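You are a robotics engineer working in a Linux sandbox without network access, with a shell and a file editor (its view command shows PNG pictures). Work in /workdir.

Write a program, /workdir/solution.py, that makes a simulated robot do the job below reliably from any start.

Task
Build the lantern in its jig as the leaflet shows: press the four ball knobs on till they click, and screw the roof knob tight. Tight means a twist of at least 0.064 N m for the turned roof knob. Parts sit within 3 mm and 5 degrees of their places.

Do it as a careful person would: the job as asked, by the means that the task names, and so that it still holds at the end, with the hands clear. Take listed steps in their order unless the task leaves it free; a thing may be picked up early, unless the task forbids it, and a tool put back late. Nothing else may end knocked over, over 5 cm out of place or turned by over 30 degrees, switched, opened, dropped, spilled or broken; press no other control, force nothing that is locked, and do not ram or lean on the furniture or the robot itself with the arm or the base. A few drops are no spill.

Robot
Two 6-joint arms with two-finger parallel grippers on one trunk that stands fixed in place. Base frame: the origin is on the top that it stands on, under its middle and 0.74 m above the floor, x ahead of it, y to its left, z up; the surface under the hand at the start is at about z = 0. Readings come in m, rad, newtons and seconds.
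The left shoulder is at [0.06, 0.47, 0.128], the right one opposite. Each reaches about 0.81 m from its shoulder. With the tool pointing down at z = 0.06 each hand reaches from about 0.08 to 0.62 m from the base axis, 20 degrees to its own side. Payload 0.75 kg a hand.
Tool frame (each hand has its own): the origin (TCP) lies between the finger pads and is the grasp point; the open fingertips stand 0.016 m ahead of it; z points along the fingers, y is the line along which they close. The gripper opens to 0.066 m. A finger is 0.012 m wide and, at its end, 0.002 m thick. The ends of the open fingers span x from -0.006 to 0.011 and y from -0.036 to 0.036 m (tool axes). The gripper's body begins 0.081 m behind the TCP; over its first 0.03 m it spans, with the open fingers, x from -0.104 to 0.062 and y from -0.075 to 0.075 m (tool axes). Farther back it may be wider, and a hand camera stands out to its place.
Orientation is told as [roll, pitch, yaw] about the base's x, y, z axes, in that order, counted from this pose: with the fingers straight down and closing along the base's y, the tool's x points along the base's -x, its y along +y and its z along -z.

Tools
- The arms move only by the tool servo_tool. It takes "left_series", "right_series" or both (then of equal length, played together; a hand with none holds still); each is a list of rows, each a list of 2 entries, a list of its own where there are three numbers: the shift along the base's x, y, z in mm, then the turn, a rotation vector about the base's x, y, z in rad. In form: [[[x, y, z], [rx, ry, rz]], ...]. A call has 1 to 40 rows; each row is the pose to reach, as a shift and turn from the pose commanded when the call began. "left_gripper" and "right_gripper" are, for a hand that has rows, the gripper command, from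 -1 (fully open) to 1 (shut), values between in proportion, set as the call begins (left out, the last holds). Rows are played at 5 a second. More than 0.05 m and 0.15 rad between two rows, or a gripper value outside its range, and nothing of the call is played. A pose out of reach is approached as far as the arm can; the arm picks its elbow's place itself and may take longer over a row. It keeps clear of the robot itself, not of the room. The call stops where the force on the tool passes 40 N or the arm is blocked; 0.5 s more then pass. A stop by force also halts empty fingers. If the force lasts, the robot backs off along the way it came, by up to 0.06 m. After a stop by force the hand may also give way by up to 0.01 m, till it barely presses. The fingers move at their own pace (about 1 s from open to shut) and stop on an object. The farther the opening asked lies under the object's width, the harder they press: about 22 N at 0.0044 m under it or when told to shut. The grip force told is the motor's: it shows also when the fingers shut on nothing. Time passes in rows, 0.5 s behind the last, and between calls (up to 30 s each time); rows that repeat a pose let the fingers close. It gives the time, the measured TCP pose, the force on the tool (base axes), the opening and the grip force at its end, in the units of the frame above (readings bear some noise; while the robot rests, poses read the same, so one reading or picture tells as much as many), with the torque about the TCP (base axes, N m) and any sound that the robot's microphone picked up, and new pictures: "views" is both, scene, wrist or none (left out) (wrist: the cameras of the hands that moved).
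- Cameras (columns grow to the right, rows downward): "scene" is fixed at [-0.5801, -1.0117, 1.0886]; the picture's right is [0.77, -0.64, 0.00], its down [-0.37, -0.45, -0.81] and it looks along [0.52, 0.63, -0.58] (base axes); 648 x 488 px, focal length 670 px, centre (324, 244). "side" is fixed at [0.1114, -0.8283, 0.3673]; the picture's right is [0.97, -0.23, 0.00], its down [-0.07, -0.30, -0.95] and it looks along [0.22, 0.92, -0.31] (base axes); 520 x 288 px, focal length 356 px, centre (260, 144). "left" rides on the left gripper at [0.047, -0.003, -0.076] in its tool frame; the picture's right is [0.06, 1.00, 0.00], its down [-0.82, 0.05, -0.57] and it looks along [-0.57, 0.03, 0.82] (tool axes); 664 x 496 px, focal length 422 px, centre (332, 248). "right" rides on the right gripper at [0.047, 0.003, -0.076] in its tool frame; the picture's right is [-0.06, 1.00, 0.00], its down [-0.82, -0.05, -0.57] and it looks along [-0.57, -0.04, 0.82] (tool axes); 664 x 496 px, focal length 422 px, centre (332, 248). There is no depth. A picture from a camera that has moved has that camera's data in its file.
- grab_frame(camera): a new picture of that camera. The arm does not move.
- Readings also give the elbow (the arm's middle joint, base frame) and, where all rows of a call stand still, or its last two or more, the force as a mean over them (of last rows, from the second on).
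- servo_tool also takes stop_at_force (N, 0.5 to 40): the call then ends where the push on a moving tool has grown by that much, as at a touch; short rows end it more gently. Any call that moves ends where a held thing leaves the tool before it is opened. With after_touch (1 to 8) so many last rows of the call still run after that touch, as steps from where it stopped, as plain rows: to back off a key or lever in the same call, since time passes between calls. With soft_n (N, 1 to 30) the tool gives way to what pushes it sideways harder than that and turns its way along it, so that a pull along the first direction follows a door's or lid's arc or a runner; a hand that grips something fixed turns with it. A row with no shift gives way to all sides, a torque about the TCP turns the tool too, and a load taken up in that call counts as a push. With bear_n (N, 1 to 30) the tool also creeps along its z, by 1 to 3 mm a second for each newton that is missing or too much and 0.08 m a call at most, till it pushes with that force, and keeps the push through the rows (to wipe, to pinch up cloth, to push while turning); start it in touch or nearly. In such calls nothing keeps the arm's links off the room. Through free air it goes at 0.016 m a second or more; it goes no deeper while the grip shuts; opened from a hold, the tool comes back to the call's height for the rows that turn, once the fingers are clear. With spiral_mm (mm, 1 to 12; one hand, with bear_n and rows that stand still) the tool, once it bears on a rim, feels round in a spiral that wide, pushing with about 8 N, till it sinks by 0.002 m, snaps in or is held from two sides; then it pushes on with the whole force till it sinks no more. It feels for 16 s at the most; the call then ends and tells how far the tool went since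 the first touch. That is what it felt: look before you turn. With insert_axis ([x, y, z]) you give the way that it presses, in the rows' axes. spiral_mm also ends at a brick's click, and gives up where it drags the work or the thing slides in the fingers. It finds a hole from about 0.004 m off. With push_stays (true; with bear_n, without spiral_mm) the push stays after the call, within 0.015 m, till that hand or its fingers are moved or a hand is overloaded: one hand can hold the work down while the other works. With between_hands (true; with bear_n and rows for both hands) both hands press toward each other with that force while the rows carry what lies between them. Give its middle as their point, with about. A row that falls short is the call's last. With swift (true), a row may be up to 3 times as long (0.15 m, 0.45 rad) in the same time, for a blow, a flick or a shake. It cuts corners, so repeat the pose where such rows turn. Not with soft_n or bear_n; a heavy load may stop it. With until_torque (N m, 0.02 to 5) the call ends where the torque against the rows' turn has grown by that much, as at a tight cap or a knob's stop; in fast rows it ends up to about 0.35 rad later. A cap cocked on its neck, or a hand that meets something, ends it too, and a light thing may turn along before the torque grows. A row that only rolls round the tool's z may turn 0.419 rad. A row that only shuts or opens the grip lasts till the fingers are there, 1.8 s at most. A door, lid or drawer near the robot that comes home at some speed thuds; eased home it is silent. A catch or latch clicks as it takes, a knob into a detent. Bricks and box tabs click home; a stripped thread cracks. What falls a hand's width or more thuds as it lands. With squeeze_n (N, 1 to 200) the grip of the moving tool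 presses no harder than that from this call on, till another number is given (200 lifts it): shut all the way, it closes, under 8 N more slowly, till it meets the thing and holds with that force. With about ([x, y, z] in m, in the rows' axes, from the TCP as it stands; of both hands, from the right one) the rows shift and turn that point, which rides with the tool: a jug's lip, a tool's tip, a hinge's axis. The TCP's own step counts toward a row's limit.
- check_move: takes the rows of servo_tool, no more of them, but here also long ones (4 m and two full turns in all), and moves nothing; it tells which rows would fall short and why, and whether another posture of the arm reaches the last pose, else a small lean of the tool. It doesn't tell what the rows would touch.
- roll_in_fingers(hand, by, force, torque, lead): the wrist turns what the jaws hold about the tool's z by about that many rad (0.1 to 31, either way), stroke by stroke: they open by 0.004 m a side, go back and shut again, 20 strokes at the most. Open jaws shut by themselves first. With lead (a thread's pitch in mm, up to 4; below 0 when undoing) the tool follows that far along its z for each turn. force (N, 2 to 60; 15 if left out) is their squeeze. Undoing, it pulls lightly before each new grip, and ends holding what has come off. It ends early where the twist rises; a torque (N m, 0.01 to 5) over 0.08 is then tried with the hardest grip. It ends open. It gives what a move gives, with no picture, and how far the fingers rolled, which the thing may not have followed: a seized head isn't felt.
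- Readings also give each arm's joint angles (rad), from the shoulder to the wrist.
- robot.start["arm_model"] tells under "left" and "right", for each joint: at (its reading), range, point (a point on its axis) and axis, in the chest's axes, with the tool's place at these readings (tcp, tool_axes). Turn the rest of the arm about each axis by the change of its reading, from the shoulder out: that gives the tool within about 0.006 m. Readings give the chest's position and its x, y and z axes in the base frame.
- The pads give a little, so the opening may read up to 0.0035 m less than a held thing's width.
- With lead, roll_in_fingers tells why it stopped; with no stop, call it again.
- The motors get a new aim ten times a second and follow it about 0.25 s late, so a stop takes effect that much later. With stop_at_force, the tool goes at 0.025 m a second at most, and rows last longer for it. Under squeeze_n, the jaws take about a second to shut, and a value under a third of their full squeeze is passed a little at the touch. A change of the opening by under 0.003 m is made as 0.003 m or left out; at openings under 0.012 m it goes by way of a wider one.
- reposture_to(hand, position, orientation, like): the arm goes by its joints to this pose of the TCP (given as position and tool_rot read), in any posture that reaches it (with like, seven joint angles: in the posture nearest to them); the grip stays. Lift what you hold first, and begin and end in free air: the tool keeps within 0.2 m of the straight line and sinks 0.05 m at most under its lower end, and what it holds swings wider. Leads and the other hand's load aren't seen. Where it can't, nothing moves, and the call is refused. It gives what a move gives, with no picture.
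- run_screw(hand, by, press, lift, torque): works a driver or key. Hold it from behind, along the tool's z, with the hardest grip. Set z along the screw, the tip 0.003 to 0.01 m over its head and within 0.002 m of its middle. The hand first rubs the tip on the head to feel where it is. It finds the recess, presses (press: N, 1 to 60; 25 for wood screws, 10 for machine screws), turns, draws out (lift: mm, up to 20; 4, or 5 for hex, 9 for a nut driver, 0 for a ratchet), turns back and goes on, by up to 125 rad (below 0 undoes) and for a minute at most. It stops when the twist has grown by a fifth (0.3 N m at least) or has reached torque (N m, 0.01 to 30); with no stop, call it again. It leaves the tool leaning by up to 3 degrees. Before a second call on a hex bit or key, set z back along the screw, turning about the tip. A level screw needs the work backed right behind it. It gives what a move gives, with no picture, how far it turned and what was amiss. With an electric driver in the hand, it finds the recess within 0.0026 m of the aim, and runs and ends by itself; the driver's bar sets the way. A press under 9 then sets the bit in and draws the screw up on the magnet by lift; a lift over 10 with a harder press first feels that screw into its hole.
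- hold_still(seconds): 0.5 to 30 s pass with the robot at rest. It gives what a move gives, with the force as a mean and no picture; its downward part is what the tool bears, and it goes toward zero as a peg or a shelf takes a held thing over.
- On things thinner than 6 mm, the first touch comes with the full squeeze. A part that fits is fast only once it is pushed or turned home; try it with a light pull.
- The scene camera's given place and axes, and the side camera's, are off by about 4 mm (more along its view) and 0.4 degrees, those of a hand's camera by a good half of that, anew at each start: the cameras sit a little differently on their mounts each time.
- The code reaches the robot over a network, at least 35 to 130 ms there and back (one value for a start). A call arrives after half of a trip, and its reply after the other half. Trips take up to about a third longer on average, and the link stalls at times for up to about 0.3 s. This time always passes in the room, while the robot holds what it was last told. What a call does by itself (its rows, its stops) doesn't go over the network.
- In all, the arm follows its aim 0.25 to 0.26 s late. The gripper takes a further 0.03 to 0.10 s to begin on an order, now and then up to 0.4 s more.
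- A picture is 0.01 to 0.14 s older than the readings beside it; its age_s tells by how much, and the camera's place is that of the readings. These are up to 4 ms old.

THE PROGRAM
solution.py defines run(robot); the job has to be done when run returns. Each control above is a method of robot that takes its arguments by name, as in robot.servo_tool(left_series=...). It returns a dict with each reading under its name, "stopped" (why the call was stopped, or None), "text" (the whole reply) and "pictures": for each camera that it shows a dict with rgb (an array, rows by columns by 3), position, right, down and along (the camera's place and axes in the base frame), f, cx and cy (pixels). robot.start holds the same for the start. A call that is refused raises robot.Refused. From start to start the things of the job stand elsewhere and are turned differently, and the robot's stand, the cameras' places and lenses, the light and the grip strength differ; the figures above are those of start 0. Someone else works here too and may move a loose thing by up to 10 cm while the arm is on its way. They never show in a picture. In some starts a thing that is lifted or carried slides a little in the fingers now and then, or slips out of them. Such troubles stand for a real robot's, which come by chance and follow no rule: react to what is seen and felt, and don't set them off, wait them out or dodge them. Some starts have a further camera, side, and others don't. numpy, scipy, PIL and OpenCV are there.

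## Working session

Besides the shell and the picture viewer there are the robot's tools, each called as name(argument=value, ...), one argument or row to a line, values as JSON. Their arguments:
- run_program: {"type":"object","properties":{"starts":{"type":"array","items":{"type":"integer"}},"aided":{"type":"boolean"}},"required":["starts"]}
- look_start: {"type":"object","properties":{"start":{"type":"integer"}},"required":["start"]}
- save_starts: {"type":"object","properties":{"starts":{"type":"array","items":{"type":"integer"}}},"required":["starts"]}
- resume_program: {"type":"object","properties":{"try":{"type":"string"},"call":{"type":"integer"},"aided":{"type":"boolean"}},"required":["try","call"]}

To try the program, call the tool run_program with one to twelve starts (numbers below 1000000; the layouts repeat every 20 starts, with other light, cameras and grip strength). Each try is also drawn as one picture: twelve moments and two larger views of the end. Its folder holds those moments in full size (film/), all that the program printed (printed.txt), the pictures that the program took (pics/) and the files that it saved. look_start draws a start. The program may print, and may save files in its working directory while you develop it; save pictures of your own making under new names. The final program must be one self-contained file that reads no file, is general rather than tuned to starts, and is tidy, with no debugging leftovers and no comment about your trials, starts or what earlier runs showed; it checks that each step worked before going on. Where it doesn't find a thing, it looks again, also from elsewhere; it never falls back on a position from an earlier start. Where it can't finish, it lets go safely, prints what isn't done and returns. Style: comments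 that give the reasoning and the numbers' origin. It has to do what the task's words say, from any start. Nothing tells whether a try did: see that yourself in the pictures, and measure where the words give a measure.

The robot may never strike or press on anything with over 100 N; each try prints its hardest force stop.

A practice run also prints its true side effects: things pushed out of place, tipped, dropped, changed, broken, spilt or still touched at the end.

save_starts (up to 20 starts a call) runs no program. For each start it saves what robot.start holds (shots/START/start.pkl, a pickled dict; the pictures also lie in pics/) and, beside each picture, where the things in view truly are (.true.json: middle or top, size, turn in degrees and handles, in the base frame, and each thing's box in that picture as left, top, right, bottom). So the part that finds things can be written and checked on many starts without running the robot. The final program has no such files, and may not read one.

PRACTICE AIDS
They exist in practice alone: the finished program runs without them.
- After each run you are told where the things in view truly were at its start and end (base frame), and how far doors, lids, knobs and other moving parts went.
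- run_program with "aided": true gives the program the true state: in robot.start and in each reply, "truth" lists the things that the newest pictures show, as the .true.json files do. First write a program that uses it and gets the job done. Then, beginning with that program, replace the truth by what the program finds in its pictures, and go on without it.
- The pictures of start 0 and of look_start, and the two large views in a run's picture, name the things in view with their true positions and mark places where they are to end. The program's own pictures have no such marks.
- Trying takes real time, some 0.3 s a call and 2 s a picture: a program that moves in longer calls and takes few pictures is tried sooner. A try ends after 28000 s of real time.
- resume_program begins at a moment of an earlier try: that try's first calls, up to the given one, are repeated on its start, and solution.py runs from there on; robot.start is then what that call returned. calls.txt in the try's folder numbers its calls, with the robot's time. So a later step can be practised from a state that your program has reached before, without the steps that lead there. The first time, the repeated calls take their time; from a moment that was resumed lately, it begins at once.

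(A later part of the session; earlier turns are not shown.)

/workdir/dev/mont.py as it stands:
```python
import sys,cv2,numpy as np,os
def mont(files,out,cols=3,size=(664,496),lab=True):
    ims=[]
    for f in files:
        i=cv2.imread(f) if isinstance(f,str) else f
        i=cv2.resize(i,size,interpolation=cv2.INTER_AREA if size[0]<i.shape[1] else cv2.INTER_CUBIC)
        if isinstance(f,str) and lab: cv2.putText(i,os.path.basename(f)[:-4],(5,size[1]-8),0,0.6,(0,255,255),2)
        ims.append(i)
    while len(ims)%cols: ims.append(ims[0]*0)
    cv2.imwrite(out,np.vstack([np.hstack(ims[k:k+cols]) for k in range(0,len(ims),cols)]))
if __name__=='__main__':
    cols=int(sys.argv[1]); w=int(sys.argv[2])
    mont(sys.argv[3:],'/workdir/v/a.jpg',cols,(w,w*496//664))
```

```bash
cd /workdir && cat src/e_arm.py src/f_world.py src/g_find.py
```

```text
# ---------------------------------------------------------------- one arm

OPEN = 66 * MM
# Joint stiffness (N m/rad) and the half width of the band (rad) in which friction holds a joint
# against its motor, from stepping each joint to and fro.
STIFFNESS = np.array([43, 265, 227, 78, 37, 10.4])
BAND = np.array([4.5, 10, 7.5, 4.5, 4.5, 4.5]) * 1e-3
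# What the calibration leaves unexplained in a new posture: six joint angles and a shift.
SLACK = np.r_[np.array([0.05, 0.05, 0.05, 0.12, 0.15, 0.12]) * DEG, np.full(3, 0.2 * MM)]


def finger_spheres():
    out, z = [], FINGER[0, 4] - 1
    while z > FINGER[-1, 4] + 8:
        x0, x1, y0, y1 = (np.interp(-z, -FINGER[:, 4], FINGER[:, k]) for k in range(4))
        radius = (y1 - y0) / 2
        out += [(x, y0 + radius, z, radius) for x in np.linspace(x0 + 0.8 * radius, x1 - 0.8 * radius, 3)]
        z -= max(1.2 * radius, 3)
    return np.array(out) * MM


# Spheres (x, y, z, radius) that fill a finger, and the rest of the hand: the fingers' rail, the
# camera, the motor, the housing opposite the camera, and the wrist.
FINGER_SPHERES = finger_spheres()
HAND_SPHERES = MM * np.array(
    [(x, y, -85, 16) for x in (-9, 9) for y in np.linspace(-63, 63, 8)]
    + [(49, 0, -79, 14), (32, 0, -87, 12), (-14, 0, -113, 29), (-52, 0, -115, 20)]
    + [(x, y, z, 22) for x, z in ((-97, -108), (-76, -117)) for y in (-8, 8)]
    + [(0, 0, z, 38) for z in (-140, -170, -200)])


def moved(T, spheres):
    """Spheres carried by one pose or by an array of poses."""
    centres = spheres[:, :3] @ np.swapaxes(T[..., :3, :3], -1, -2) + T[..., None, :3, 3]
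    return np.concatenate([centres, np.broadcast_to(spheres[:, 3:], centres.shape[:-1] + (1,))], -1)


def both_fingers(width):
    one = FINGER_SPHERES + (0, width / 2, 0, 0)
    return np.r_[one, one * (1, -1, 1, 1)]


class Arm:
    """Keeps three things apart: what the arm is told, what its motors read, and where it is."""

    def __init__(self, name, start, belief):
        self.name, self.belief = name, belief
        self.chain = Chain(start["arm_model"][name], start["chest position"])
        self.reading = self.reading_in(start)
        self.held = None
        # Between motor and hand: each joint's zero, its bending under weight, and the foot's place.
        self.errors = belief.add(np.r_[np.array([0.6, 0.6, 0.8, 1.5, 2, 2]) * DEG,
                                       np.array([0, 0.05, 0.08, 0.4, 0.4, 0.5]) * DEG, np.full(3, 5 * MM)])
        self.slack = belief.add(SLACK)
        self.posture = self.posture_seen = self.chain.joints(self.reading)
        self.weight = self.chain.weight(self.posture)
        self.cache = None, None, None
        mount = inverse(self.reading) @ camera_pose(start["pictures"][name])
        self.camera = Body(belief, name, None, mount, spread(2.5, 0.25), self)
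        self.fingers = [Body(belief, "finger", finger_shape(side), pose(), spread(0, 0), self) for side in (1, -1)]
        # Between command and motor: the commanded pose is never told, so it is tracked from the
        # rows. Its error (tool axes) and each joint's sag per N m are learnt from every move.
        self.sag, self.trim = -0.55 / STIFFNESS, np.zeros(6)
        self.command = self.chain.tool(self.posture + self.sag * self.weight)
        self.lag_doubt = np.diag(np.r_[spread(2, 0.4), 0.2 / STIFFNESS]**2)
        self.read(start)

    def reading_in(self, reply):
        angles = Rotation.from_euler("xyz", reply[self.name + "_tool_rot"])
        return pose(reply[self.name + "_position"], angles.as_matrix() @ DOWN)

    def read(self, reply):
        self.reading = self.reading_in(reply)
        self.posture = self.chain.joints(self.reading)
        self.weight = self.weight_at(self.posture)
        self.width = reply[self.name + "_grip_width"]
        for finger, side in zip(self.fingers, (1, -1)):
            finger.pivot = pose(side * EY * self.width / 2)

    def load_at(self, q):
        if self.held is None:
            return np.zeros(6)
        middle = apply(self.chain.tool(q) @ self.held.local, self.held.shape.centre)
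        return -9.81 * self.held.mass * self.chain.jacobian(q, middle)[2]

    def weight_at(self, q):
        return self.chain.weight(q) + self.load_at(q)

    def bend(self, weight):
        errors = self.belief.x[self.errors]
        return errors[:6] + errors[6:12] * weight + self.belief.x[self.slack][:6]

    @property
    def foot(self):
        return pose(self.belief.x[self.errors][12:] + self.belief.x[self.slack][6:])

    @property
    def q(self):
        """The true joint angles."""
        return self.posture + self.bend(self.weight)

    @property
    def T(self):
        """The true tool pose."""
        q, foot = self.q, self.foot
        key = q.tobytes() + foot.tobytes()
        if key != self.cache[0]:
            self.cache = key, foot @ self.chain.tool(q), self.chain.jacobian(q, -foot[:3, 3])
        return self.cache[1]

    def tool(self, q):
        return self.foot @ self.chain.tool(q)

    def joints(self, T):
        return self.chain.joints(inverse(self.foot) @ T)

    def motion(self):
        self.T
        joints, out = self.cache[2], np.zeros((6, len(self.belief.x)))
        out[:, self.errors] = np.c_[joints, joints * self.weight, np.eye(6, 3)]
        out[:, self.slack] = np.c_[joints, np.eye(6, 3)]
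        return out

    def forget_slack(self):
        """The unexplained error is new after a long move and nearly the same after a short one."""
        keep = 0.99 * np.exp(-(norm(self.posture - self.posture_seen) / 0.4)**2)
        self.belief.fade(self.slack, keep, SLACK * np.sqrt(1 - keep**2))
        self.posture_seen = self.posture

    def spheres(self, q):
        """Hand, forearm and upper arm, without the fingers."""
        shoulder, elbow, _, tool = (self.foot @ T for T in self.chain.links(q))
        link = np.array([(x, 0, 0, 0.038) for x in np.linspace(0, 0.26, 7)])
        return np.concatenate([moved(tool, HAND_SPHERES), moved(elbow, link), moved(shoulder, link[3:])], -2)

    def carried(self):
        """Spheres for the fingers and what they hold, in the tool frame."""
        fingers = both_fingers(self.width)
        return np.r_[fingers, moved(self.held.local, self.held.shape.filling)] if self.held else fingers

    def rest_for(self, q):
        """The joint command that leaves friction unloaded when the true angles are q."""
        own, load = self.chain.weight(q), self.load_at(q)
        return q - self.bend(own + load) + self.sag * own - load / STIFFNESS + self.trim

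    def learn_lag(self, short):
        """After a free move that fell short by these joint angles."""
        axes = np.kron(np.eye(2), self.reading[:3, :3])
        own = self.chain.weight(self.posture)
        H = np.c_[-np.linalg.solve(self.chain.jacobian(self.posture, self.reading[:3, 3]), axes), np.diag(own)]
        gain = self.lag_doubt @ H.T @ np.linalg.inv(H @ self.lag_doubt @ H.T + np.diag((0.7 * BAND)**2))
        step = gain @ (short + self.trim)
        self.trim = 0.5 * (short + self.trim - H @ step)
        self.lag_doubt -= gain @ H @ self.lag_doubt
        self.lag_doubt[:6, :6] += np.diag(spread(0.1, 0.02)**2)
        self.command = self.command @ pose(step[:3], turn(step[3:6]))
        self.sag += step[6:]

    def lose_command(self):
        """A call that was stopped leaves the command somewhere near the hand."""
        self.command = self.chain.tool(self.rest_for(self.q))
        self.lag_doubt[:6, :6] += np.diag(spread(8, 1.5)**2)


# ---------------------------------------------------------------- the bench

class Part(Body):
    def __init__(self, belief, name, shape, mass, T=None, sigma=spread(0, 0)):
        super().__init__(belief, name, shape, pose() if T is None else T, sigma)
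        self.mass = mass
        self.found = T is not None
        self.firm = self.found          # in a rack or built in, so nobody pushes it about
        self.built = False

    @property
    def loose(self):
        return self.found and not (self.firm or self.built or self.arm) and self.name in PATCHES


def block_body(belief, name, position, *blocks):
    shape = Shape()
    for block in blocks:
        shape.block(*block, edges=False)
    return Body(belief, name, shape, pose(position), spread(0, 0))


class World:
    def __init__(self, start):
        belief = self.belief = Belief()
        self.arms = [Arm(name, start, belief) for name in ("left", "right")]
        self.cameras = {arm.name: arm.camera for arm in self.arms}
        for name, picture in start["pictures"].items():
            if name not in self.cameras:
                self.cameras[name] = Body(belief, name, None, camera_pose(picture), spread((4, 4, 7), 0.4))

        # The jig, both racks and the frame's rest are screwed to the bench as one station. It is
        # first laid out about the origin; find_station() moves it, and pictures refine each piece.
        level, racked = spread((0.7, 0.7, 0.1), (0, 0, 0.2)), spread((0.7, 0.7, 0.2), 0.3)
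        self.jig = Body(belief, "jig", jig_shape(), pose(), spread(0, 0))
        self.racks = [Body(belief, "post rack", rack_shape(118, 20, 19.5), offset(20, 155), level),
                      Body(belief, "panel rack", rack_shape(112, 58, 21.5), offset(20, 275), level)]
        post, panel, ball = post_shape(), panel_shape(), ball_shape()
        # Masses in kg, from the volume and the usual density of wood, wax and tin.
        self.posts = [Part(belief, "post", post, 0.03, offset(20 + x, 155, 20), racked) for x in RACK_PLACES]
        self.panels = [Part(belief, "panel", panel, 0.02, offset(20 + x, 275, 5) @ spin(2, 90 * DEG), racked)
                       for x in RACK_PLACES]
        self.frame = Part(belief, "frame", frame_shape(), 0.1, offset(-20, -200, 12), racked)
        self.candle = Part(belief, "candle", candle_shape(), 0.08)
        self.balls = [Part(belief, "ball knob", ball, 0.004) for _ in range(4)]
        self.roof = Part(belief, "roof", roof_shape(), 0.06)
        self.knob = Part(belief, "roof knob", knob_shape(), 0.012)
        self.parts = [self.candle, *self.posts, *self.panels, self.frame, *self.balls, self.roof, self.knob]
        self.leaflet = Body(belief, "leaflet", leaflet_shape(), offset(255), spread((25, 45, 0), (0, 0, 3)))
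        # The trunk is a pole that leans back by 0.3 m for each metre of height.
        self.others = [block_body(belief, "trunk", (0, 0, 0), (46, 32, 0, 35), (32, 46, 0, 35), (30, 30, 35, 100),
                                  *[(30, 22, z, z + 80, (-0.3 * (z - 30), 0)) for z in range(100, 560, 80)])]
        self.others += [block_body(belief, "arm's foot", arm.chain.shoulder * (1, 1, 0), (102, 50, 0, 20),
                                   (50, 102, 0, 20), (78, 78, 0, 20), (62, 62, 20, 80), (48, 48, 80, 150))
                        for arm in self.arms]

    @property
    def bodies(self):
        return [self.jig, *self.racks, self.leaflet, *self.others] + [p for p in self.parts if p.found]

    @property
    def landmarks(self):
        return [self.jig, *self.racks] + [p for p in self.parts if p.firm]

    def other(self, arm):
        return self.arms[arm is self.arms[0]]

    def occluders(self, without=None):
        """A function that tells which points are hidden from an eye, as things stand now."""
        spheres = {arm: arm.spheres(arm.q) for arm in self.arms if arm is not without}
        solids = self.bodies + [finger for arm in spheres for finger in arm.fingers]
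        bounds = np.array([np.r_[body.middle, body.shape.radius + 0.02] for body in solids])

        def crossed(eye, points, balls):
            rays, centres = points - eye, balls[:, :3] - eye
            along, length = rays @ centres.T, dot(rays, rays)[:, None]
            reach = np.clip(along / length, 0, 1)
            return dot(centres, centres) - 2 * reach * along + reach**2 * length < balls[:, 3]**2

        def hidden(eye, points, own_arm=None, subject=None, through=()):
            out = np.zeros(len(points), bool)
            for arm, balls in spheres.items():
                out |= crossed(eye, points, balls[len(HAND_SPHERES) * (arm is own_arm):]).any(1)
            for body, near in zip(solids, crossed(eye, points, bounds).T):
                near = near & ~out
                if near.any() and body not in through and not (body is subject and body.name == "finger"):
                    back = inverse(body.T)
                    out[near] = body.shape.hides(apply(back, eye), apply(back, points[near]))
            return out
        return hidden

    def orient(self, pictures):
        """Starts a fit in which each camera is placed by the landmarks that it sees."""
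        for arm in self.arms:
            arm.forget_slack()
        fit = Fit(self.belief, self.occluders())
        fit.views = [View(picture, self.cameras[name]) for name, picture in pictures.items()]
        landmarks = self.landmarks
        for view in fit.views:
            view.marks = fit.add([(view, body) for body in landmarks], 0.5)
        return fit


# ---------------------------------------------------------------- finding things

def grid(xs, ys, z):
    return np.stack(np.broadcast_arrays(xs[:, None], ys[None, :], z), -1)


def station_guess(world, views):
    """Where the dark brown tops of jig, racks and frame best match the pictures, seen from above."""
    step = 4 * MM
    cells = grid(np.arange(-0.3, 1.0, step), np.arange(-0.8, 0.8, step), 22 * MM)
    evidence = np.zeros(cells.shape[:2], np.float32)
    for view in views:
        pixels = view.project(cells)
        pale, bright = view.tones_at(pixels)
        steepness = unit(view.T[:3, 3] - cells)[..., 2]
        evidence += view.inside(pixels) * steepness * (pale < 0.2) * np.clip((0.6 - bright) / 0.2, -1, 1)
    span = np.arange(-100, 101) * step
    best = -np.inf, None
    for yaw in np.arange(-44, 45, 2) * DEG:
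        spots = grid(span, span, 0)
        tops = np.zeros(spots.shape[:2], np.float32)
        for body in world.jig, world.frame, *world.racks:
            local = apply(inverse(body.T) @ world.jig.T @ spin(2, -yaw), spots)
            for centre, half in body.shape.boxes:
                tops[(abs(local - centre) < half)[..., :2].all(-1)] = 1
        score = cv2.matchTemplate(evidence, tops - cv2.GaussianBlur(tops, (0, 0), 8), cv2.TM_CCORR)
        if score.max() > best[0]:
            i, j = np.unravel_index(score.argmax(), score.shape)
            best = score.max(), pose(cells[i + 100, j + 100] * (1, 1, 0)) @ spin(2, yaw)
    return best[1]


def place_station(world, T):
    """Moves the station there, with an error that all its pieces share."""
    move = T @ inverse(world.jig.T)
    common = np.c_[np.eye(6, 2) * 14 * MM, np.r_[np.cross(T[:3, 3], EZ), EZ] * 1.5 * DEG]
    shares = np.zeros((len(world.belief.x), 3))
    for body in world.landmarks + [world.leaflet]:
        body.pivot = move @ body.pivot
        shares[body.slot] = np.linalg.solve(body.motion()[:, body.slot], common)
    world.belief.P += shares @ shares.T


# The loose parts are all paler than the bench. For each: the height of the pale patch's middle (m),
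# its area (square m), and the turns worth trying.
PATCHES = {"ball knob": (0.012, 3.2e-4, [0]), "roof knob": (0.027, 5.5e-4, [0]),
           "candle": (0.062, 18e-4, [0]), "roof": (0.030, 50e-4, [0, 30, 60])}
STANDING = spread((2.5, 2.5, 0), (0, 0, 2))


def likeness(outline):
    """From 0 to 1: the edges are where the model has them, and it is pale, not dark or red, within."""
    middle = outline.view.project(outline.body.middle)
    spokes = outline.pixels - middle
    pale, bright = outline.view.tones_at(middle + np.multiply.outer((0.2, 0.5, 0.8), spokes))
    foreign = np.mean((bright < 0.2) | (pale < -0.3))
    score = agreement([outline]) * min(1, np.mean(pale > 0.1) / 0.5) * max(0, 1 - 4 * foreign)
    if outline.body.name == "ball knob":
        # Any round white bulge has a ball's outline; only a ball has bare bench all round it.
        around, _ = outline.view.tones_at(middle + np.multiply.outer((1.25, 1.5), spokes))
        score *= np.mean((abs(around) < 0.2).all(0)) * min(1, np.percentile(bright, 90) / 0.85)
    return score


def try_part(view, hidden, part, T, sigma):
    """Fits a copy of the part near T, leaving the belief alone. Gives its pose, its likeness, and
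    how much of it the picture shows."""
    scratch = Belief()
    fixed = copy.copy(view)
    fixed.camera = Body(scratch, "camera", None, view.T, spread(0, 0))
    body = Body(scratch, part.name, part.shape, T, sigma)

    def by_itself(eye, points, *_):
        return part.shape.hides(apply(inverse(body.T), eye), apply(inverse(body.T), points))

    def by_anything(eye, points, *_):
        return by_itself(eye, points) | hidden(eye, points, view.camera.arm, part, through=[part])

    outlines = Fit(scratch, by_anything).add([(fixed, body)], 0.3)
    if not outlines:
        return T, 0.0, 0.0
    points = apply(body.T, part.shape.edges_from(apply(inverse(body.T), view.T[:3, 3]))[:, 0])
    return body.T, likeness(outlines[0]), len(outlines[0]) / np.sum(~by_itself(view.T[:3, 3], points))


def pale_patches(view, known):
    """Middle and area (pixels) of each pale patch that is not on one of the known bodies."""
    pale, bright = view.tones
    mask = ((pale > 0.2) & (bright > 0.33)).astype(np.uint8)
    for body in known:
        corners = apply(body.T, body.shape.corners)
        corners = corners[(corners - view.T[:3, 3]) @ view.T[:3, 2] > 0.01]
        if len(corners) > 2:
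            cv2.fillConvexPoly(mask, cv2.convexHull(view.project(corners).round().astype(np.int32)), 0)
    mask = cv2.morphologyEx(mask, cv2.MORPH_OPEN, np.ones((4, 4)))
    mask = cv2.morphologyEx(mask, cv2.MORPH_CLOSE, np.ones((3, 3)))
    _, _, stats, middles = cv2.connectedComponentsWithStats(mask)
    return zip(middles[1:] - 1, stats[1:, cv2.CC_STAT_AREA])


def sightings(world, view, hidden, kinds):
    """Likeness and pose of whatever looks like one of these parts standing on the bench."""
    known = [part for part in world.parts if part.found and not part.shape.dark] + [world.leaflet]
    for middle, area in pale_patches(view, known):
        for part in kinds:
            height, usual, yaws = PATCHES[part.name]
            spot = view.on_level(middle, height)
            depth = (spot - view.T[:3, 3]) @ view.T[:3, 2]
            size = area * (depth / view.f)**2 * depth / norm(spot - view.T[:3, 3])
            if depth < 0.7 and 0.35 < size / usual < 2.4 and not hidden(view.T[:3, 3], spot[None], view.camera.arm)[0]:
                sigma = spread(np.array([1, 1, 0]) * 0.2 * np.sqrt(usual) / MM, (0, 0, 4 * (len(yaws) - 1)))
                for yaw in yaws:
                    T, score, shown = try_part(view, hidden, part, pose(spot * (1, 1, 0)) @ spin(2, yaw * DEG), sigma)
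                    if shown > 0.65:
                        yield score, part.name, T


def take_stock(world, view, hidden):
    """Drops the loose parts that are no longer where they were, and adopts missing ones that show."""
    for part in world.parts:
        if part.loose and view.inside(view.project(part.middle)) and norm(part.middle - view.T[:3, 3]) < 0.5:
            _, score, shown = try_part(view, hidden, part, part.T, STANDING)
            if shown > 0.8 and score < 0.3:
                note('gone', part.name, part.T[:2, 3] / MM, score)  #dev
                part.found = False
    kinds = {part.name: part for part in world.parts if not part.found and part.name in PATCHES}
    for score, name, T in sorted(sightings(world, view, hidden, kinds.values()), key=lambda s: -s[0]):
        part = next((p for p in world.parts if p.name == name and not p.found), None)
        if score > 0.45: note('sight', name, T[:2, 3] / MM, '%.2f' % score)  #dev
        if part and score > 0.58 and Space(world).gap(moved(T, part.shape.filling)) > -5 * MM:
            part.put(T, STANDING)
            part.found = True
```

```bash
cd /workdir && cat src/h_plan.py src/i_rig.py
```

```text
# ---------------------------------------------------------------- planning

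FAR = 40 * MM           # gaps wider than this are all alike
MARGIN = 16 * MM        # kept in fast moves, in which the hand strays by up to about 10 mm


def rows_needed(arm, a, b):
    """Rows from posture a to b: a row may take 50 mm and 0.15 rad, and these keep a reserve."""
    tools = arm.tool(np.linspace(a, b, 9))
    steps = np.array([difference(*pair) for pair in zip(tools[1:], tools)])
    return 8 * max(norm(steps[:, :3]).max() / (40 * MM), norm(steps[:, 3:]).max() / 0.125, abs(b - a).max() / 1.6)


class Space:
    """What one arm has to keep clear of, as things stand now."""

    def __init__(self, world, arm=None, ignore=()):
        self.things = [(body.middle, inverse(body.T), body.shape) for body in world.bodies
                       if not body.arm and body not in ignore]
        if arm:
            other = world.other(arm)
            self.arm, self.carried = arm, arm.carried()
            self.other = np.r_[other.spheres(other.q), moved(other.T, other.carried()[1::3])]

    def gap(self, spheres):
        """The narrowest gap of each set of spheres."""
        points, radii = spheres[..., :3].reshape(-1, 3), spheres[..., 3].ravel()
        distance = np.minimum(points[:, 2], radii + FAR)
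        for middle, back, shape in self.things:
            near = np.flatnonzero(norm(points - middle) < shape.radius + distance)
            if len(near):
                beyond = abs(apply(back, points[near])[:, None] - shape.boxes[:, 0]) - shape.boxes[:, 1]
                signed = norm(np.maximum(beyond, 0)) + np.minimum(beyond.max(-1), 0)
                distance[near] = np.minimum(distance[near], signed.min(1))
        return (distance - radii).reshape(spheres.shape[:-1]).min(-1)

    def other_gap(self, spheres):
        """The same for the other arm, which gets a wider berth."""
        points, centres = spheres[..., :3], self.other[:, :3]
        squares = dot(points, points)[..., None] - 2 * points @ centres.T + dot(centres, centres)
        return ((np.sqrt(abs(squares)) - self.other[:, 3]).min(-1) - spheres[..., 3]).min(-1) - 15 * MM

    def spheres(self, q):
        return np.concatenate([self.arm.spheres(q), moved(self.arm.tool(q), self.carried)], -2)

    def clearance(self, q):
        spheres = self.spheres(q)
        return np.minimum(self.gap(spheres), self.other_gap(spheres))

    def route(self, goal, random, tries=300):
        """Postures that lead to the goal by straight lines in joint space, or None."""
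        arm = self.arm
        ends = np.array([arm.q, goal])
        end_gaps = self.clearance(ends) - 1.5 * MM

        def free(a, b):
            # An end that is close to something may be left or neared at a slant.
            path = np.linspace(a, b, 3 + int(norm(b - a) / 0.035))
            need = np.minimum((end_gaps + 0.06 * norm(path[:, None] - ends)).min(1), MARGIN)
            return all((self.clearance(path[k::3]) > need[k::3]).all() for k in range(3))

        def raised(q, height):
            straight = arm.joints(shifted(arm.tool(q), height * EZ))
            if arm.chain.allows(straight) and norm(straight - q) < 1:
                return straight
            return np.clip(q + height / 0.5 * np.array([0, -1, 0, 0, 0, 0]), arm.chain.low, arm.chain.high)

        def shortened(path):
            out, i = [], 0
            while i < len(path) - 1:
                i = next(j for j in range(len(path) - 1, i, -1) if j == i + 1 or free(path[i], path[j]))
                out.append(path[i])
            return out

        if free(*ends):
            return [goal]
        # Grow a tree of paths from each end, first straight up and then at random, till they meet.
        trees = [[ends[0]]], [[ends[1]]]
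        for attempt in range(tries):
            side = attempt % 2
            if attempt < 8:
                path, q = trees[side][0], raised(ends[side], (0.04, 0.09, 0.15, 0.22)[attempt // 2])
            else:
                q = raised(ends[0] + random.random() * (ends[1] - ends[0]), 0.15) + 0.35 * random.standard_normal(6)
                q = np.clip(q, arm.chain.low, arm.chain.high)
                path = min(trees[side], key=lambda p: norm(p[-1] - q))
                q = path[-1] + (q - path[-1]) * min(1, 0.6 / norm(q - path[-1]))
            if free(path[-1], q):
                trees[side].append(path + [q])
                others = trees[1 - side]
                meet = others[-1] if attempt < 8 else min(others, key=lambda p: norm(p[-1] - q))
                if free(q, meet[-1]):
                    return shortened((path + [q] + meet[::-1])[::1 - 2 * side])
        return None


def vantages(world, arm, points, weights, distances, elevations, random, liking=None, floor=0.0):
    """Postures from which the arm's camera sees most of the weighted points, best first."""
    count = 4000
    aims = points[random.choice(len(points), (count, 3), p=weights / weights.sum())].mean(1)
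    elevation, azimuth = random.uniform(*elevations, count) * DEG, random.uniform(-np.pi, np.pi, count)
    cameras = spin(2, azimuth) @ spin(1, np.pi / 2 + elevation) @ spin(2, random.uniform(-np.pi, np.pi, count))
    cameras[:, :3, 3] = aims - cameras[:, :3, 2] * random.uniform(*distances, (count, 1))
    cameras = cameras @ spin(0, random.uniform(-0.3, 0.15, count))
    cameras[0] = arm.camera.T
    tools = cameras @ inverse(arm.camera.local)
    postures = arm.joints(tools)
    able = arm.chain.allows(postures) & (tools[:, 2, 3] > floor + 0.035)
    cameras, postures = cameras[able], postures[able]

    # In the picture, and not behind the open fingers, which fill its lower corners.
    local = (points - cameras[:, None, :3, 3]) @ cameras[:, :3, :3]
    across, down = np.moveaxis(local[..., :2] / np.maximum(local[..., 2:], 1e-3), -1, 0)
    framed = (abs(across) < 0.72) & (abs(down) < 0.53) & ((down < -0.3) | (abs(across) < 0.28 + 0.36 * down))
    worth = framed * weights / weights.sum() * np.minimum(distances[0] / norm(local), 1)
    ease = 1 / (1 + 0.25 * abs(postures - arm.q).max(1)**0.5)
    if liking:
        ease *= liking(cameras[:, :3, 3])
    space, hidden, rated = Space(world, arm), world.occluders(without=arm), []
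    space.carried = both_fingers(OPEN)
    order = np.argsort(-ease * worth.sum(1))
    for batch in np.array_split(order, 1 + len(order) // 40):
        if not len(batch) or len(rated) > 5 and ease[batch[0]] * worth[batch[0]].sum() < 1.1 * max(rated)[0]:
            break
        for i in batch[space.clearance(postures[batch]) > MARGIN + 6 * MM]:
            shown = framed[i]
            if shown.any():
                rated.append((ease[i] * worth[i, shown] @ ~hidden(cameras[i, :3, 3], points[shown]), i))
    return [(merit, postures[i]) for merit, i in sorted(rated, reverse=True)[:6] if merit > 0]


PAD = np.array([2.5, 0, 12]) * MM       # middle of the patch by which a fingertip grips

# For each part: its width between the fingers (mm), how many turns about its axis leave it the
# same, and the places (mm) where the fingers may close on it along its y.
GRIPS = {
    "candle": (48, 18, [(0, 0, 48)]),
    "post": (22, 4, [(0, 0, 106)]),
    "panel": (4, 2, [(x, 0, 112.5) for x in (0, -12, 12, -24, 24)]),
    "frame": (35, 4, [(0, y, 6.8) for y in (-57.5, 57.5)]),
    "ball knob": (22, 18, [(0, 0, 8.5)]),
    "roof": (32, 4, [(0, 0, 50)]),
    "roof knob": (28, 18, [(0, 0, 7.5)]),
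}

Plan = collections.namedtuple("Plan", "cost arm grip pick place")


def strain(arm, q):
    """Small for postures far from the stops and from a straight elbow or wrist."""
    room = np.minimum(q - arm.chain.low, arm.chain.high - q)
    return np.where(arm.chain.allows(q), np.exp(-abs(room) / (12 * DEG)) @ [0.3, 0.3, 1, 0.3, 1, 0.3]
                    + 0.1 * q[..., 3]**2, np.inf)


def plan_grip(world, part, seat, lift, depth, arms, clutter):
    """The best way to take the part and set it on its seat with one grip, or None. The far side of
    the jig is only within reach if the hand leans, which it may do about the line of closing.
    `grip` is the tool's pose on the part, once that is turned by `pick` and the seat by `place`."""
    width, count, spots = GRIPS[part.name]
    turns = spin(2, np.arange(count) * 2 * np.pi / count)
    choices = list(itertools.product(spots, np.arange(-60, 61, 5) * DEG))
    grips = np.array([offset(*spot) @ spin(1, lean) @ pose(rotation=DOWN) @ pose(-PAD) for spot, lean in choices])
    dislike = np.array([1.5 * lean**2 + abs(spot[0]) / 40 for spot, lean in choices])
    plans = []
    for arm in arms:
        space = Space(world, ignore=[part])
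        ends = []
        for T, rise, spare in (part.T, lift, 20), (seat, depth, 8):
            tools = T @ turns @ grips[:, None]
            q = arm.joints(np.array([tools, offset(z=rise) @ tools, tools @ offset(z=-50)]))
            ends.append((strain(arm, q).max(0), q, both_fingers(min(OPEN, (width + spare) * MM))))
        both = np.isfinite(ends[0][0].min(1) + ends[1][0].min(1))
        for cost, q, fingers in ends:
            able = np.isfinite(cost) & both[:, None]
            if able.any():
                tips = moved(arm.tool(q[0, able]), fingers)
                close = space.gap(tips + (0, 0, 2 * MM, 0)) / MM
                wide = space.gap(arm.spheres(q[0, able])) / MM
                cost[able] += np.where((close > 1.5) & (wide > 5), 0, np.inf) + np.exp(-abs(close) / 3) + 2 * np.exp(-abs(wide) / 8)
                if len(clutter):
                    gaps = (norm(tips[:, 1::3, None, :3] - clutter) - tips[:, 1::3, 3:]).min((1, 2))
                    cost[able] += 3 * np.exp(-gaps / (10 * MM))
        total = dislike + ends[0][0].min(1) + ends[1][0].min(1)
        best = total.argmin()
        if np.isfinite(total[best]):
            plans.append(Plan(total[best], arm, grips[best], *(turns[cost[best].argmin()] for cost, _, _ in ends)))
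    return min(plans, key=lambda plan: plan.cost, default=None)


# ---------------------------------------------------------------- moving and looking

class Trouble(Exception):
    """A step did not work; the text says what was seen or felt."""


def eased(count):
    """Shares of the way for each row, with a gentle start and end."""
    speeds = np.minimum(np.minimum(np.arange(1, count + 1), np.arange(count, 0, -1)), 3)
    return np.cumsum(speeds) / speeds.sum()


def opening(arm, width):
    return {arm.name + "_gripper": float(np.clip(1 - 2 * width / OPEN, -1, 1))}


class Rig:
    def __init__(self, robot):
        self.robot = robot
        self.world = World(robot.start)
        self.random = np.random.default_rng(1)

    def play(self, paths, **options):
        """Sends each arm's commanded poses as one call."""
        for arm, poses in paths.items():
            steps = [difference(T, arm.command) for T in poses]
            options[arm.name + "_series"] = [[(s[:3] / MM).tolist(), s[3:].tolist()] for s in steps]
        reply = self.robot.servo_tool(**options)
        for arm in self.world.arms:
            arm.read(reply)
        for arm, poses in paths.items():
            arm.command = poses[-1]
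            if reply["stopped"]:
                arm.lose_command()
        return reply

    def follow(self, arm, postures, **options):
        """Through these true postures. Each joint is led by its friction while it moves, and that
        lead is taken off in the last row, so that the arm does not creep on."""
        headings = np.clip(np.diff(np.r_[[arm.q], postures], axis=0) / 1.5e-3, -1, 1)
        headings[-1] = np.clip((postures[-1] - np.r_[[arm.q], postures][-4:][0]) / 1.5e-3, -1, 1)
        rests = np.array([arm.rest_for(q) for q in postures])
        led = rests + 0.75 * BAND * headings
        poses = arm.chain.tool(np.r_[led, led[-1:], led[-1:], rests[-1:]])
        for part in np.array_split(poses, 1 + (len(poses) - 1) // 40):
            reply = self.play({arm: part}, **options)
            if reply["stopped"]:
                raise Trouble(f"the {arm.name} arm stopped: {reply['stopped']}")
        return reply

    def travel(self, arm, goal, then=(), **options):
        """Round all that is known. The other arm draws back if it is in the way, also of the
        postures that are to follow."""
        postures = np.array([goal, *then])
        space = Space(self.world, arm)
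        crowded = space.other_gap(space.spheres(postures)).min() < MARGIN
        route = None if crowded else space.route(goal, self.random, tries=12)
        if route is None:
            self.draw_back(self.world.other(arm))
            route = Space(self.world, arm).route(goal, self.random)
        self.drive(arm, route, **options)

    def draw_back(self, arm):
        """To a folded posture over the arm's own foot, pointing ahead."""
        goal = np.r_[np.array([0, -120, 105, 0, 90]) * DEG, np.clip(arm.q[5], -2, 2)]
        if norm(goal - arm.q) > 0.1:
            self.drive(arm, Space(self.world, arm).route(goal, self.random))

    def drive(self, arm, route, **options):
        if route is None:
            raise Trouble(f"no free way for the {arm.name} arm")
        for q in route:
            count = int(np.ceil(rows_needed(arm, arm.q, q))) + 2
            self.follow(arm, arm.q + np.outer(eased(count), q - arm.q), **options)
            arm.learn_lag(q - arm.q)

    def glide(self, arm, T, step=12 * MM, **options):
        """In a straight line to a true pose."""
        start = arm.T
        way = difference(T, start)
        count = 2 + int(max(norm(way[:3]) / step, norm(way[3:]) / 0.1))
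        return self.follow(arm, arm.joints(np.array([nudged(start, way * share) for share in eased(count)])), **options)

    def settle(self, arm, T, point, tolerance, tries=10):
        """Brings a point of the tool frame, and the tool's turn, to within the tolerances of T.
        Every joint that is moved lands about 1 mrad off, so as few as possible are."""
        subsets = np.array(list(itertools.product((0, 1), repeat=6)))[1:]
        for attempt in range(tries + 1):
            here = arm.T @ pose(point)
            error = difference(T @ pose(point), here) / tolerance
            if abs(error).max() < 1 or attempt == tries:
                note('  settle', attempt, error * tolerance / spread(1, 1))  #dev
                return abs(error).max() < 1
            J = arm.chain.jacobian(arm.q, here[:3, 3]) / tolerance[:, None] * subsets[:, None]
            steps = np.linalg.solve(J.swapaxes(1, 2) @ J + np.eye(6) / 0.1**2, (error @ J)[..., None])
            left = error - (J @ steps)[..., 0]
            step = steps[np.argmin((left**4).sum(1) + 0.04 * subsets.sum(1)), :, 0]
            goal = arm.q + step
            self.follow(arm, np.linspace(arm.q, goal, 2 + int(abs(step).max() / 0.01))[1:])
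            if VERBOSE: note('   step', error * tolerance / spread(1, 1), step * 1e3, (goal - arm.q) * 1e3)  #dev
            arm.trim = np.clip(arm.trim + 0.6 * (goal - arm.q), -1.2 * BAND, 1.2 * BAND)

    def look(self, *arms):
        reply = self.play({arm: [arm.command] for arm in arms}, views="wrist")
        return self.world.orient({arm.name: reply["pictures"][arm.name] for arm in arms})

    def grip(self, arm, width, **options):
        """The fingers take up to a second, and may start half a second late."""
        rows = 4 + int(5 * abs(width - arm.width) / OPEN)
        return self.play({arm: [arm.command] * rows}, **opening(arm, width), **options)

    def view_from(self, arm, points, weights, distances, elevations, **wishes):
        """Takes the arm to where its camera sees these points well."""
        for _, q in vantages(self.world, arm, points, weights, distances, elevations, self.random, **wishes):
            if norm(q - arm.q) < 0.01 and arm.width > OPEN - 4 * MM:
                return True
            route = Space(self.world, arm).route(q, self.random, tries=40)
            if route:
                self.drive(arm, route[:-1])
                self.drive(arm, route[-1:], **opening(arm, OPEN))
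                return True
        return False
VERBOSE = True  #dev
```

```bash
cd /workdir && cat src/j_task.py dev/harness.py dev/lib.py dev/log.sh
```

```text
# ---------------------------------------------------------------- handling parts

# How a part may lie otherwise than expected between the fingers (tool axes, about the pads).
IN_HAND = spread((1.0, 0.4, 1.0), (1.0, 2.5, 1.2))


def surface_points(body):
    return apply(body.T, np.r_[body.shape.edges[::2, 0], body.shape.corners])


class Builder(Rig):

    # ------------------------------------------------------------ looking round

    def find_station(self):
        world, pictures = self.world, self.robot.start["pictures"]
        place_station(world, station_guess(world, [View(pictures["scene"], world.cameras["scene"])]))
        fit = world.orient({"scene": pictures["scene"]})
        fit.add([(fit.views[0], world.leaflet)], 0.6)
        fit = self.look(*world.arms)
        fit.add([(view, world.leaflet) for view in fit.views], 0.6)
        for view in fit.views:
            fit.add([(view, finger) for finger in view.camera.arm.fingers], 0.6)
        snap('start', fit)  #dev

    def survey(self, wanted, near=None, least=0):
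        """Looks over the bench from ever new places until the wanted parts are found."""
        world = self.world
        cells = grid(np.arange(0.02, 0.68, 0.025), np.arange(-0.6, 0.61, 0.025), 12 * MM).reshape(-1, 3)
        cells = cells[Space(world).gap(np.c_[cells, 0 * cells[:, 0]][:, None]) > 11 * MM]
        weights = 1 / (1 + (norm(cells - world.jig.middle) / 0.45)**6)
        if near is not None:
            weights = 0.02 * weights + np.exp(-(norm((cells - near)[:, :2]) / 0.12)**2)
        for count in range(16):
            if count >= least and all(part.found for part in wanted):
                return
            shares = [weights * (norm(cells - arm.chain.shoulder) < 0.68) * (arm.held is None) for arm in world.arms]
            side = count % 2 if count < least else np.argmax([share.sum() for share in shares])
            arm = world.arms[side]
            if not self.view_from(arm, cells, shares[side], (0.3, 0.44), (50, 90), floor=0.15):
                self.draw_back(world.other(arm))
            fit = self.look(arm)
            view = fit.views[0]
            fit.add([(view, finger) for finger in arm.fingers], 0.6)
            fit.add([(view, world.leaflet)], 0.6)
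            take_stock(world, view, fit.hidden)
            snap('survey', fit)  #dev
            shown = view.inside(view.project(cells), 20) & ~fit.hidden(view.T[:3, 3], cells, arm)
            weights *= 1 - 0.75 * shown * np.minimum(1, 0.42 / norm(cells - view.T[:3, 3]))**3

    def locate(self, fit, part):
        """Refines a part that should stand where it was last seen. False if it does not."""
        part.put(part.T, STANDING if part.loose else spread(0.7, 0.5))
        outlines = fit.add([(view, part) for view in fit.views], 0.5)
        note('  locate', part.name, sum(map(len, outlines)), '%.2f' % agreement(outlines), self.world.belief.x[part.slot] / spread(1, 1))  #dev
        snap('locate', fit, outlines)  #dev
        return agreement(outlines) >= 0.5

    # ------------------------------------------------------------ taking and holding

    def fetch(self, part, seat, lift, depth):
        """Takes the part and lifts it. Returns the turn of the seat that suits the grip."""
        world = self.world
        width = GRIPS[part.name][0] * MM
        for _ in range(5):
            if not part.found:
                self.survey([part], part.T[:3, 3])
            if not part.found:
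                raise Trouble(f"the {part.name} is nowhere to be seen")
            plan = plan_grip(world, part, seat, lift, depth, world.arms, [])
            if plan is None:
                raise Trouble(f"no hand reaches the {part.name} and its place")
            arm, grip = plan.arm, plan.pick @ plan.grip
            note('FETCH', part.name, arm.name, 'lean %.0f cost %.1f' % (np.arcsin(plan.grip[0, 2]) / DEG, plan.cost), apply(plan.grip, PAD) / MM)  #dev
            part.firm = False
            if self.approach(arm, part, grip, min(OPEN, width + 20 * MM)):
                break
            part.found = False
        else:
            raise Trouble(f"the {part.name} is never where it was seen")
        before = part.T
        reply = self.grip(arm, 0)
        note('  gripped %.1f %.1fN' % (arm.width / MM, reply[arm.name + '_grip_force']), difference(arm.T, part.T @ grip) / spread(1, 1))  #dev
        if not -6 * MM < arm.width - width < 2 * MM:
            raise Trouble(f"the fingers did not close on the {part.name}")
        self.take_hold(arm, part, before)
        self.glide(arm, offset(z=lift) @ arm.T, 8 * MM)
        part.put(part.local @ plan.pick, IN_HAND, arm, pose(PAD))
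        return arm, plan.place

    def approach(self, arm, part, grip, width):
        postures = arm.joints(np.array([part.T @ grip @ offset(z=-back) for back in (50, 0)]))
        self.travel(arm, postures[0], postures[1:], **opening(arm, max(width, 46 * MM)))
        if not self.locate(self.look(arm), part):
            return False
        self.glide(arm, part.T @ grip @ offset(z=-22), **opening(arm, width))
        self.settle(arm, part.T @ grip @ offset(z=-22), PAD, spread(2.5, 1.5), 3)
        self.glide(arm, part.T @ grip, 8 * MM)
        if not self.locate(self.look(arm), part):
            self.glide(arm, arm.T @ offset(z=-50))
            return False
        self.settle(arm, part.T @ grip, PAD, spread(0.9, 1), 6)
        return True

    def take_hold(self, arm, part, T):
        """The fingers centre what they grip, and square it to their faces."""
        local = pose(-PAD) @ inverse(arm.T) @ T
        across = local[1, :3]
        if GRIPS[part.name][1] <= 4:
            across = np.round(across)
        local = pose(rotation=turn(np.cross(local[:3, :3] @ unit(across * (1, 1, 0)), EY))) @ local
        spots = apply(local, np.array([apply(spin(2, k * np.pi / 2), GRIPS[part.name][2][0]) for k in range(4)]) * MM)
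        local = shifted(local, PAD - EY * spots[norm(spots).argmin(), 1])
        part.put(local, IN_HAND, arm, pose(PAD))
        arm.held = part

    def watch(self, arm, mates, spots, used):
        """Brings the other hand's camera to where it sees the joint, from a side not yet used."""
        groups = [surface_points(body) for body in [arm.held] + mates]
        weights = []
        for points in groups:
            near = np.exp(-norm(points[:, None] - spots) / (15 * MM))
            weights.append((near / near.sum(0)).mean(1) + 0.5 / len(points))
        middle = spots.mean(0)

        def liking(eyes):
            bearings = unit((eyes - middle)[:, :2])
            return np.prod([1 - 0.6 * (bearings @ old)**2 for old in used], axis=0)

        watcher = self.world.other(arm)
        self.view_from(watcher, np.vstack(groups), np.concatenate(weights), (0.19, 0.32), (12, 45), liking=liking)
        used.append(unit((watcher.camera.T[:3, 3] - middle)[:2]))

    def measure(self, arm, mates, doubt=0.3):
        """Both cameras look at the held part and at what it is to join."""
        part = arm.held
        part.loosen(IN_HAND * doubt)
        before = part.T
        fit = self.look(self.world.other(arm), arm)
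        outlines = fit.add([(view, part) for view in fit.views], 0.5)
        if agreement(outlines) < 0.5:
            part.loosen(IN_HAND * 3)
            outlines = fit.add([(view, part) for view in fit.views], 0.5)
        M = part.motion() - mates[0].motion(); M = M[:3] + np.cross(M[3:].T, part.T[:3, 3]).T  #dev
        note('  measure', [(len(o), round(agreement([o]), 2).item()) for o in outlines], [(sum(map(len, v.marks)), round(float(agreement(v.marks)), 2)) for v in fit.views], 'moved', difference(part.T, before) / spread(1, 1), 'hand', self.world.belief.x[part.slot] / spread(1, 1), 'sd', np.sqrt(np.diag(M @ self.world.belief.P @ M.T)) / MM, 'w %.1f' % (arm.width / MM))  #dev
        snap('measure', fit, outlines)  #dev
        if agreement(outlines) < 0.5:
            raise Trouble(f"the {part.name} is not seen in the fingers")

    def offer(self, arm, mouth, mates, spots, tolerance):
        """Sets the held part's foot into the joint. `mouth()` is its pose on touching the rim."""
        part, used = arm.held, []
        foot = np.mean(spots, 0)
        for attempt in range(9):
            if attempt % 3 == 0:
                self.watch(arm, mates, apply(mouth(), spots), used)
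            for round_ in range(3):
                self.measure(arm, mates)
                # The last millimetres are the shoulder's alone: it is about level with the joint, so
                # the foot goes nearly straight down, and friction holds the other joints where they are.
                point = apply(part.local, foot)
                q = arm.joints(mouth() @ inverse(part.local))
                down = np.eye(6)[1] / -arm.chain.jacobian(q, apply(mouth(), foot))[2, 1]
                hover = arm.tool(q - 3 * MM * down)
                far = norm(apply(hover, point) - apply(arm.T, point)) > 6 * MM
                if far:
                    rise = max(0, (apply(arm.T, point) - apply(hover, point))[2])
                    self.settle(arm, shifted(hover, rise * EZ), point, spread((1.2, 1.2, 4), 0.8), 4)
                    self.glide(arm, offset(z=1) @ hover, 6 * MM)
                self.settle(arm, hover, point, tolerance * (2 if far else 1))
                if not far:
                    break
            start, sunk = arm.q, 0
            above = apply(part.T, foot)[2] - apply(mouth(), foot)[2]
            for push in 3, 5.5, 8:
                self.lean(arm, start + (above + push * MM) * down)
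                sunk = apply(mouth(), foot)[2] - apply(part.T, foot)[2]
                note('  peck', push, (apply(part.T, foot) - apply(mouth(), foot)) / MM, (arm.q - start) * 1e3)  #dev
                if sunk > 2.5 * MM:
                    return
                if push * MM - sunk > 4.5 * MM:
                    break
            self.follow(arm, np.linspace(arm.q, start - 1 * MM * down, 3)[1:])
        raise Trouble(f"the {part.name} does not go in")

    def lean(self, arm, q):
        """Aims the shoulder alone at q, from wherever it is aimed now."""
        aim = arm.chain.joints(arm.command)
        goal = aim.copy()
        goal[1] = arm.rest_for(q)[1] + 0.75 * BAND[1]
        self.play({arm: arm.chain.tool(np.r_[np.linspace(aim, goal, 4)[1:], [goal]])})

    def let_go(self, arm, T):
        part = arm.held
        self.play({arm: [arm.chain.tool(arm.rest_for(arm.q))]})
        self.grip(arm, min(OPEN, (GRIPS[part.name][0] + 10) * MM))
        arm.held = None
        part.put(T, spread(0.7, 0.8))
        self.glide(arm, arm.T @ offset(z=-50))

    def set_in(self, part, seat, depth, mates, spots, tolerance, lift=30, over=15):
        arm, turned = self.fetch(part, seat(), lift, depth + over)

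        def mouth():
            return offset(z=depth) @ seat() @ turned

        self.travel(arm, arm.joints(offset(z=over) @ mouth() @ inverse(part.local)),
                    [arm.joints(seat() @ turned @ inverse(part.local))])
        self.offer(arm, mouth, mates, np.array(spots) * MM, tolerance)
        reply = self.glide(arm, offset(z=-5) @ seat() @ turned @ inverse(part.local), 5 * MM)
        note('  lowered', difference(part.T, seat() @ turned) / spread(1, 1))  #dev
        self.let_go(arm, seat() @ turned)
        fit = self.look(*self.world.arms)
        outlines = fit.add([(view, part) for view in fit.views], 0.5)
        note('  PLACED', part.name, '%.2f' % agreement(outlines), difference(part.T, seat() @ turned) / spread(1, 1))  #dev
        snap('placed', fit, outlines)  #dev
        part.firm = part.built = True

    def steps(self):
        world, jig = self.world, self.world.jig
        out = [self.find_station, lambda: self.survey(world.parts, least=4)]
        out.append(lambda: self.set_in(world.candle, lambda: jig.T @ offset(z=21), 5, [jig], circle(24, 0, count=4), spread((0.5, 0.5, 1.2), (1, 1, 5))))
        for post, corner in zip(world.posts[::-1], CORNERS[[3, 2, 0, 1]]):
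            out.append(lambda post=post, corner=corner: self.set_in(post, lambda: jig.T @ offset(*corner * PITCH, BASE_TOP), 14, [jig], [(0, 0, -14)], spread((0.4, 0.4, 1.2), 0.8)))
        return out
"""Development harness: builds the program from src/, logs calls, saves overlays."""
import glob,sys,types,pickle,time,os,re
import numpy as np, cv2
def load():
    m=types.ModuleType('sol'); sys.modules['sol']=m
    for f in sorted(glob.glob('/workdir/src/[a-z]_*.py')): exec(compile(open(f).read(),f,'exec'),m.__dict__)
    return m
class Logged:
    def __init__(s,robot):
        s._r=robot; s.start=robot.start; s.Refused=robot.Refused; s.n=0; s.f=open('calls.pkl','wb'); s.clock=robot.start['clock']; s.log=open('log.txt','w',buffering=1)
        s.dump('start',{},robot.start)
    def dump(s,name,k,r):
        r=dict(r); r['pictures']={c:{**p,'rgb':cv2.imencode('.jpg',p['rgb'],[1,96,cv2.IMWRITE_JPEG_SAMPLING_FACTOR,cv2.IMWRITE_JPEG_SAMPLING_FACTOR_444])[1]} for c,p in r.get('pictures',{}).items()}
        pickle.dump((name,k,r),s.f); s.f.flush()
    def say(s,*a): print('%d/%.0f'%(s.n,s.clock),*a,file=s.log)
    def __getattr__(s,name):
        def f(**k):
            r=getattr(s._r,name)(**k); s.n+=1; s.clock=r.get('clock',s.clock); s.dump(name,k,r)
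            if r.get('stopped'): s.say('STOPPED',r['stopped'])
            extra=[l for l in r['text'].splitlines() if not re.match(r'(clock|left|right|chest)',l)]
            if extra: s.say('TEXT',extra)
            return r
        return f
def calls(d):
    f=open(f'/workdir/runs/{d}/calls.pkl','rb')
    while True:
        try: n,k,r=pickle.load(f)
        except Exception: return
        for p in r['pictures'].values(): p['rgb']=cv2.imdecode(p['rgb'],1)
        yield n,k,r
def draw(view,outlines,text):
    im=view.rgb[...,::-1].copy()
    for l in outlines:
        if l.view is view:
            ok=(abs(l.misses)<1)&(l.trust>.25) if hasattr(l,'found') else np.ones(len(l))
            for p,k in zip(l.pixels,ok): cv2.circle(im,tuple(np.int32(p*16)),11,(0,255,0) if k else (0,0,255),-1,cv2.LINE_AA,4)
    cv2.putText(im,str(text),(5,18),0,0.55,(0,255,255),2); return im
def setup(robot):
    S=load(); R=Logged(robot); np.set_printoptions(suppress=True,precision=1,floatmode='fixed',linewidth=200); os.makedirs('o',exist_ok=True)
    S.note=R.say
    def snap(tag,fit,extra=()):
        for v in fit.views: cv2.imwrite('o/%04d_%s_%s.jpg'%(R.n,v.camera.name[0],tag),draw(v,list(v.marks)+fit.outlines+list(extra),'%d %s %s'%(R.n,v.camera.name,tag)))
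    S.snap=snap
    def checkpoint(rig,k):
        r=rig.robot; rig.robot=None; pickle.dump((R.n,rig),open('ck%s.pkl'%k,'wb')); rig.robot=r; R.say('CHECKPOINT',k,'cpu %.0f'%time.process_time())
    S.checkpoint=checkpoint
    return S,R
def restore(R,d,k):
    n,rig=pickle.load(open(f'/workdir/runs/{d}/ck{k}.pkl','rb')); rig.robot=R; R.n=n
    for a in rig.world.arms: a.read(R.start)
    return rig
import glob,pickle,sys,time,os
sys.path[:0]=['/workdir/dev']
for _f in sorted(glob.glob('/workdir/src/[a-z]_*.py')): exec(compile(open(_f).read(),_f,'exec'))
from mont import mont
np.set_printoptions(suppress=True,linewidth=200,precision=2)
def rpose(r,h): return pose(r[h+'_position'],Rotation.from_euler('xyz',r[h+'_tool_rot']).as_matrix()@DOWN)
BB={s:(320,10) for s in range(20)}; BB.update({3:(320,60),15:(320,60),5:(270,-40),6:(270,110),12:(270,110)}); BB.update({s:(320,-40) for s in (4,8,9,13,19)})
def draw(view,outlines,z=1,box=None,text=None):
    im=view.rgb[...,::-1]; o=np.zeros(2)
    if box is not None:
        o=np.array(box[:2],float); im=cv2.warpAffine(im,np.array([[1,0,-o[0]],[0,1,-o[1]]]),tuple(box[2:]))
    im=cv2.resize(im,None,fx=z,fy=z,interpolation=cv2.INTER_CUBIC)
    for l in outlines:
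        if l.view is view:
            ok=(abs(l.misses)<1)&(l.trust>.25) if hasattr(l,'found') else np.ones(len(l))
            for p,k in zip(l.pixels,ok): cv2.circle(im,tuple(np.int32(((p-o+.5)*z-.5)*16)),14,(0,255,0) if k else (0,0,255),-1,cv2.LINE_AA,4)
    if text is not None: cv2.putText(im,str(text),(5,18),0,0.55,(0,255,255),2)
    return im
def move_station(W,S):
    for b in [W.jig,*W.racks,*W.posts,*W.panels,W.frame]: b.pivot=S@b.pivot
def fit_dims(make,names,groups,hid,init=None,reaches=(6,5,4,3,3,2,2),free=(0,1,5),quiet=False):
    """groups: list of (T0,[views]); fits keyword dims of make() and each group's pose."""
    import inspect
    P={k:v.default for k,v in inspect.signature(make).parameters.items()}; P.update(init or {})
    bel=groups[0][1][0].camera.belief; bodies=[Body(bel,'x',make(**P),T,spread(0,0)) for T,_ in groups]; nf=len(free)
    for reach in reaches:
        A=[];Y=[];Wt=[];outs=[]; sh=make(**P); alts=[make(**{**P,k:P[k]+1e-3}) for k in names]
        for gi,(b,(_,views)) in enumerate(zip(bodies,groups)):
            b.shape=sh; back=inverse(b.T)
            for v in views:
                o=Outline(v,b,lambda e,p,a,s:hid(v)(e,p,a,s)|sh.hides(apply(back,e),apply(back,p)))
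                if len(o)<4: continue
                o.predict(); o.scan(reach); o.choose(); outs.append(o)
                eye=apply(back,v.T[:3,3]); E=sh.edges_from(eye)[:,0]; idx=norm(E[None]-o.points[:,None]).argmin(1)
                J=np.zeros((len(o),len(names)+nf*len(groups)))
                for j,a in enumerate(alts):
                    E2=a.edges_from(eye)[:,0]; i2=idx if len(E2)==len(E) else norm(E2[None]-o.points[:,None]).argmin(1)
                    J[:,j]=np.clip(dot(v.project(apply(b.T,E2[i2]))-o.pixels,o.normals)/1e-3,-20,20)
                for j,f in enumerate(free): J[:,len(names)+nf*gi+j]=dot(v.project(apply(nudged(b.T,np.eye(6)[f]*spread(1,1)*1e-3),o.points))-o.pixels,o.normals)/1e-3
                A.append(J);Y.append(o.misses);Wt.append(o.trust/(1+(o.misses/(reach/3))**2)**2)
        A=np.vstack(A);Y=np.concatenate(Y);Wt=np.concatenate(Wt); C=np.linalg.inv(A.T*Wt@A+np.eye(A.shape[1])*.3); d=C@(A.T@(Wt*Y))
        for j,k in enumerate(names): P[k]+=d[j]
        for gi,b in enumerate(bodies):
            s=np.zeros(6); s[list(free)]=d[len(names)+nf*gi:][:nf]; b.put(nudged(b.T,s*spread(1,1)),spread(0,0))
    print(make.__name__,{k:'%.2f(%.2f)'%(P[k],C[j,j]**.5*.5) for j,k in enumerate(names)},'agree %.2f'%agreement(outs),'' if quiet else [b.T[:3,3]/MM for b in bodies])
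    return outs
def crops(outs,size=400):
    ims=[]
    for o in outs:
        c=(o.pixels.min(0)+o.pixels.max(0))/2; r=int(np.ptp(o.pixels,axis=0).max()*.6+6)
        ims.append(draw(o.view,[o],size/(2*r),(int(c[0]-r),int(c[1]-r),2*r,2*r)))
    return ims
import json,harness
NAMES={'ball knob':'ball knob','tin roof':'roof','pillar candle':'candle','turned roof knob':'roof knob'}
def truth_of(s):
    T={}
    for c in('scene','side','left','right'):
        for t in json.load(open(f'/workdir/shots/{s%20}/pics/000_{c}.true.json'))['things']:
            if t['name'] in NAMES: T[(NAMES[t['name']],t['centre'][0],t['centre'][1])]=1
    return [(n,np.array([x,y])) for n,x,y in T]
#!/bin/bash
# usage: log.sh [dir] ; prints the newest log
d=${1:-$(ls -d /workdir/runs/* | tail -1)}; [ -d "$d" ] || d=/workdir/runs/$d
sed -E 's/ +/ /g; s/\[ /[/g' $d/log.txt | cut -c1-${W:-260}
```

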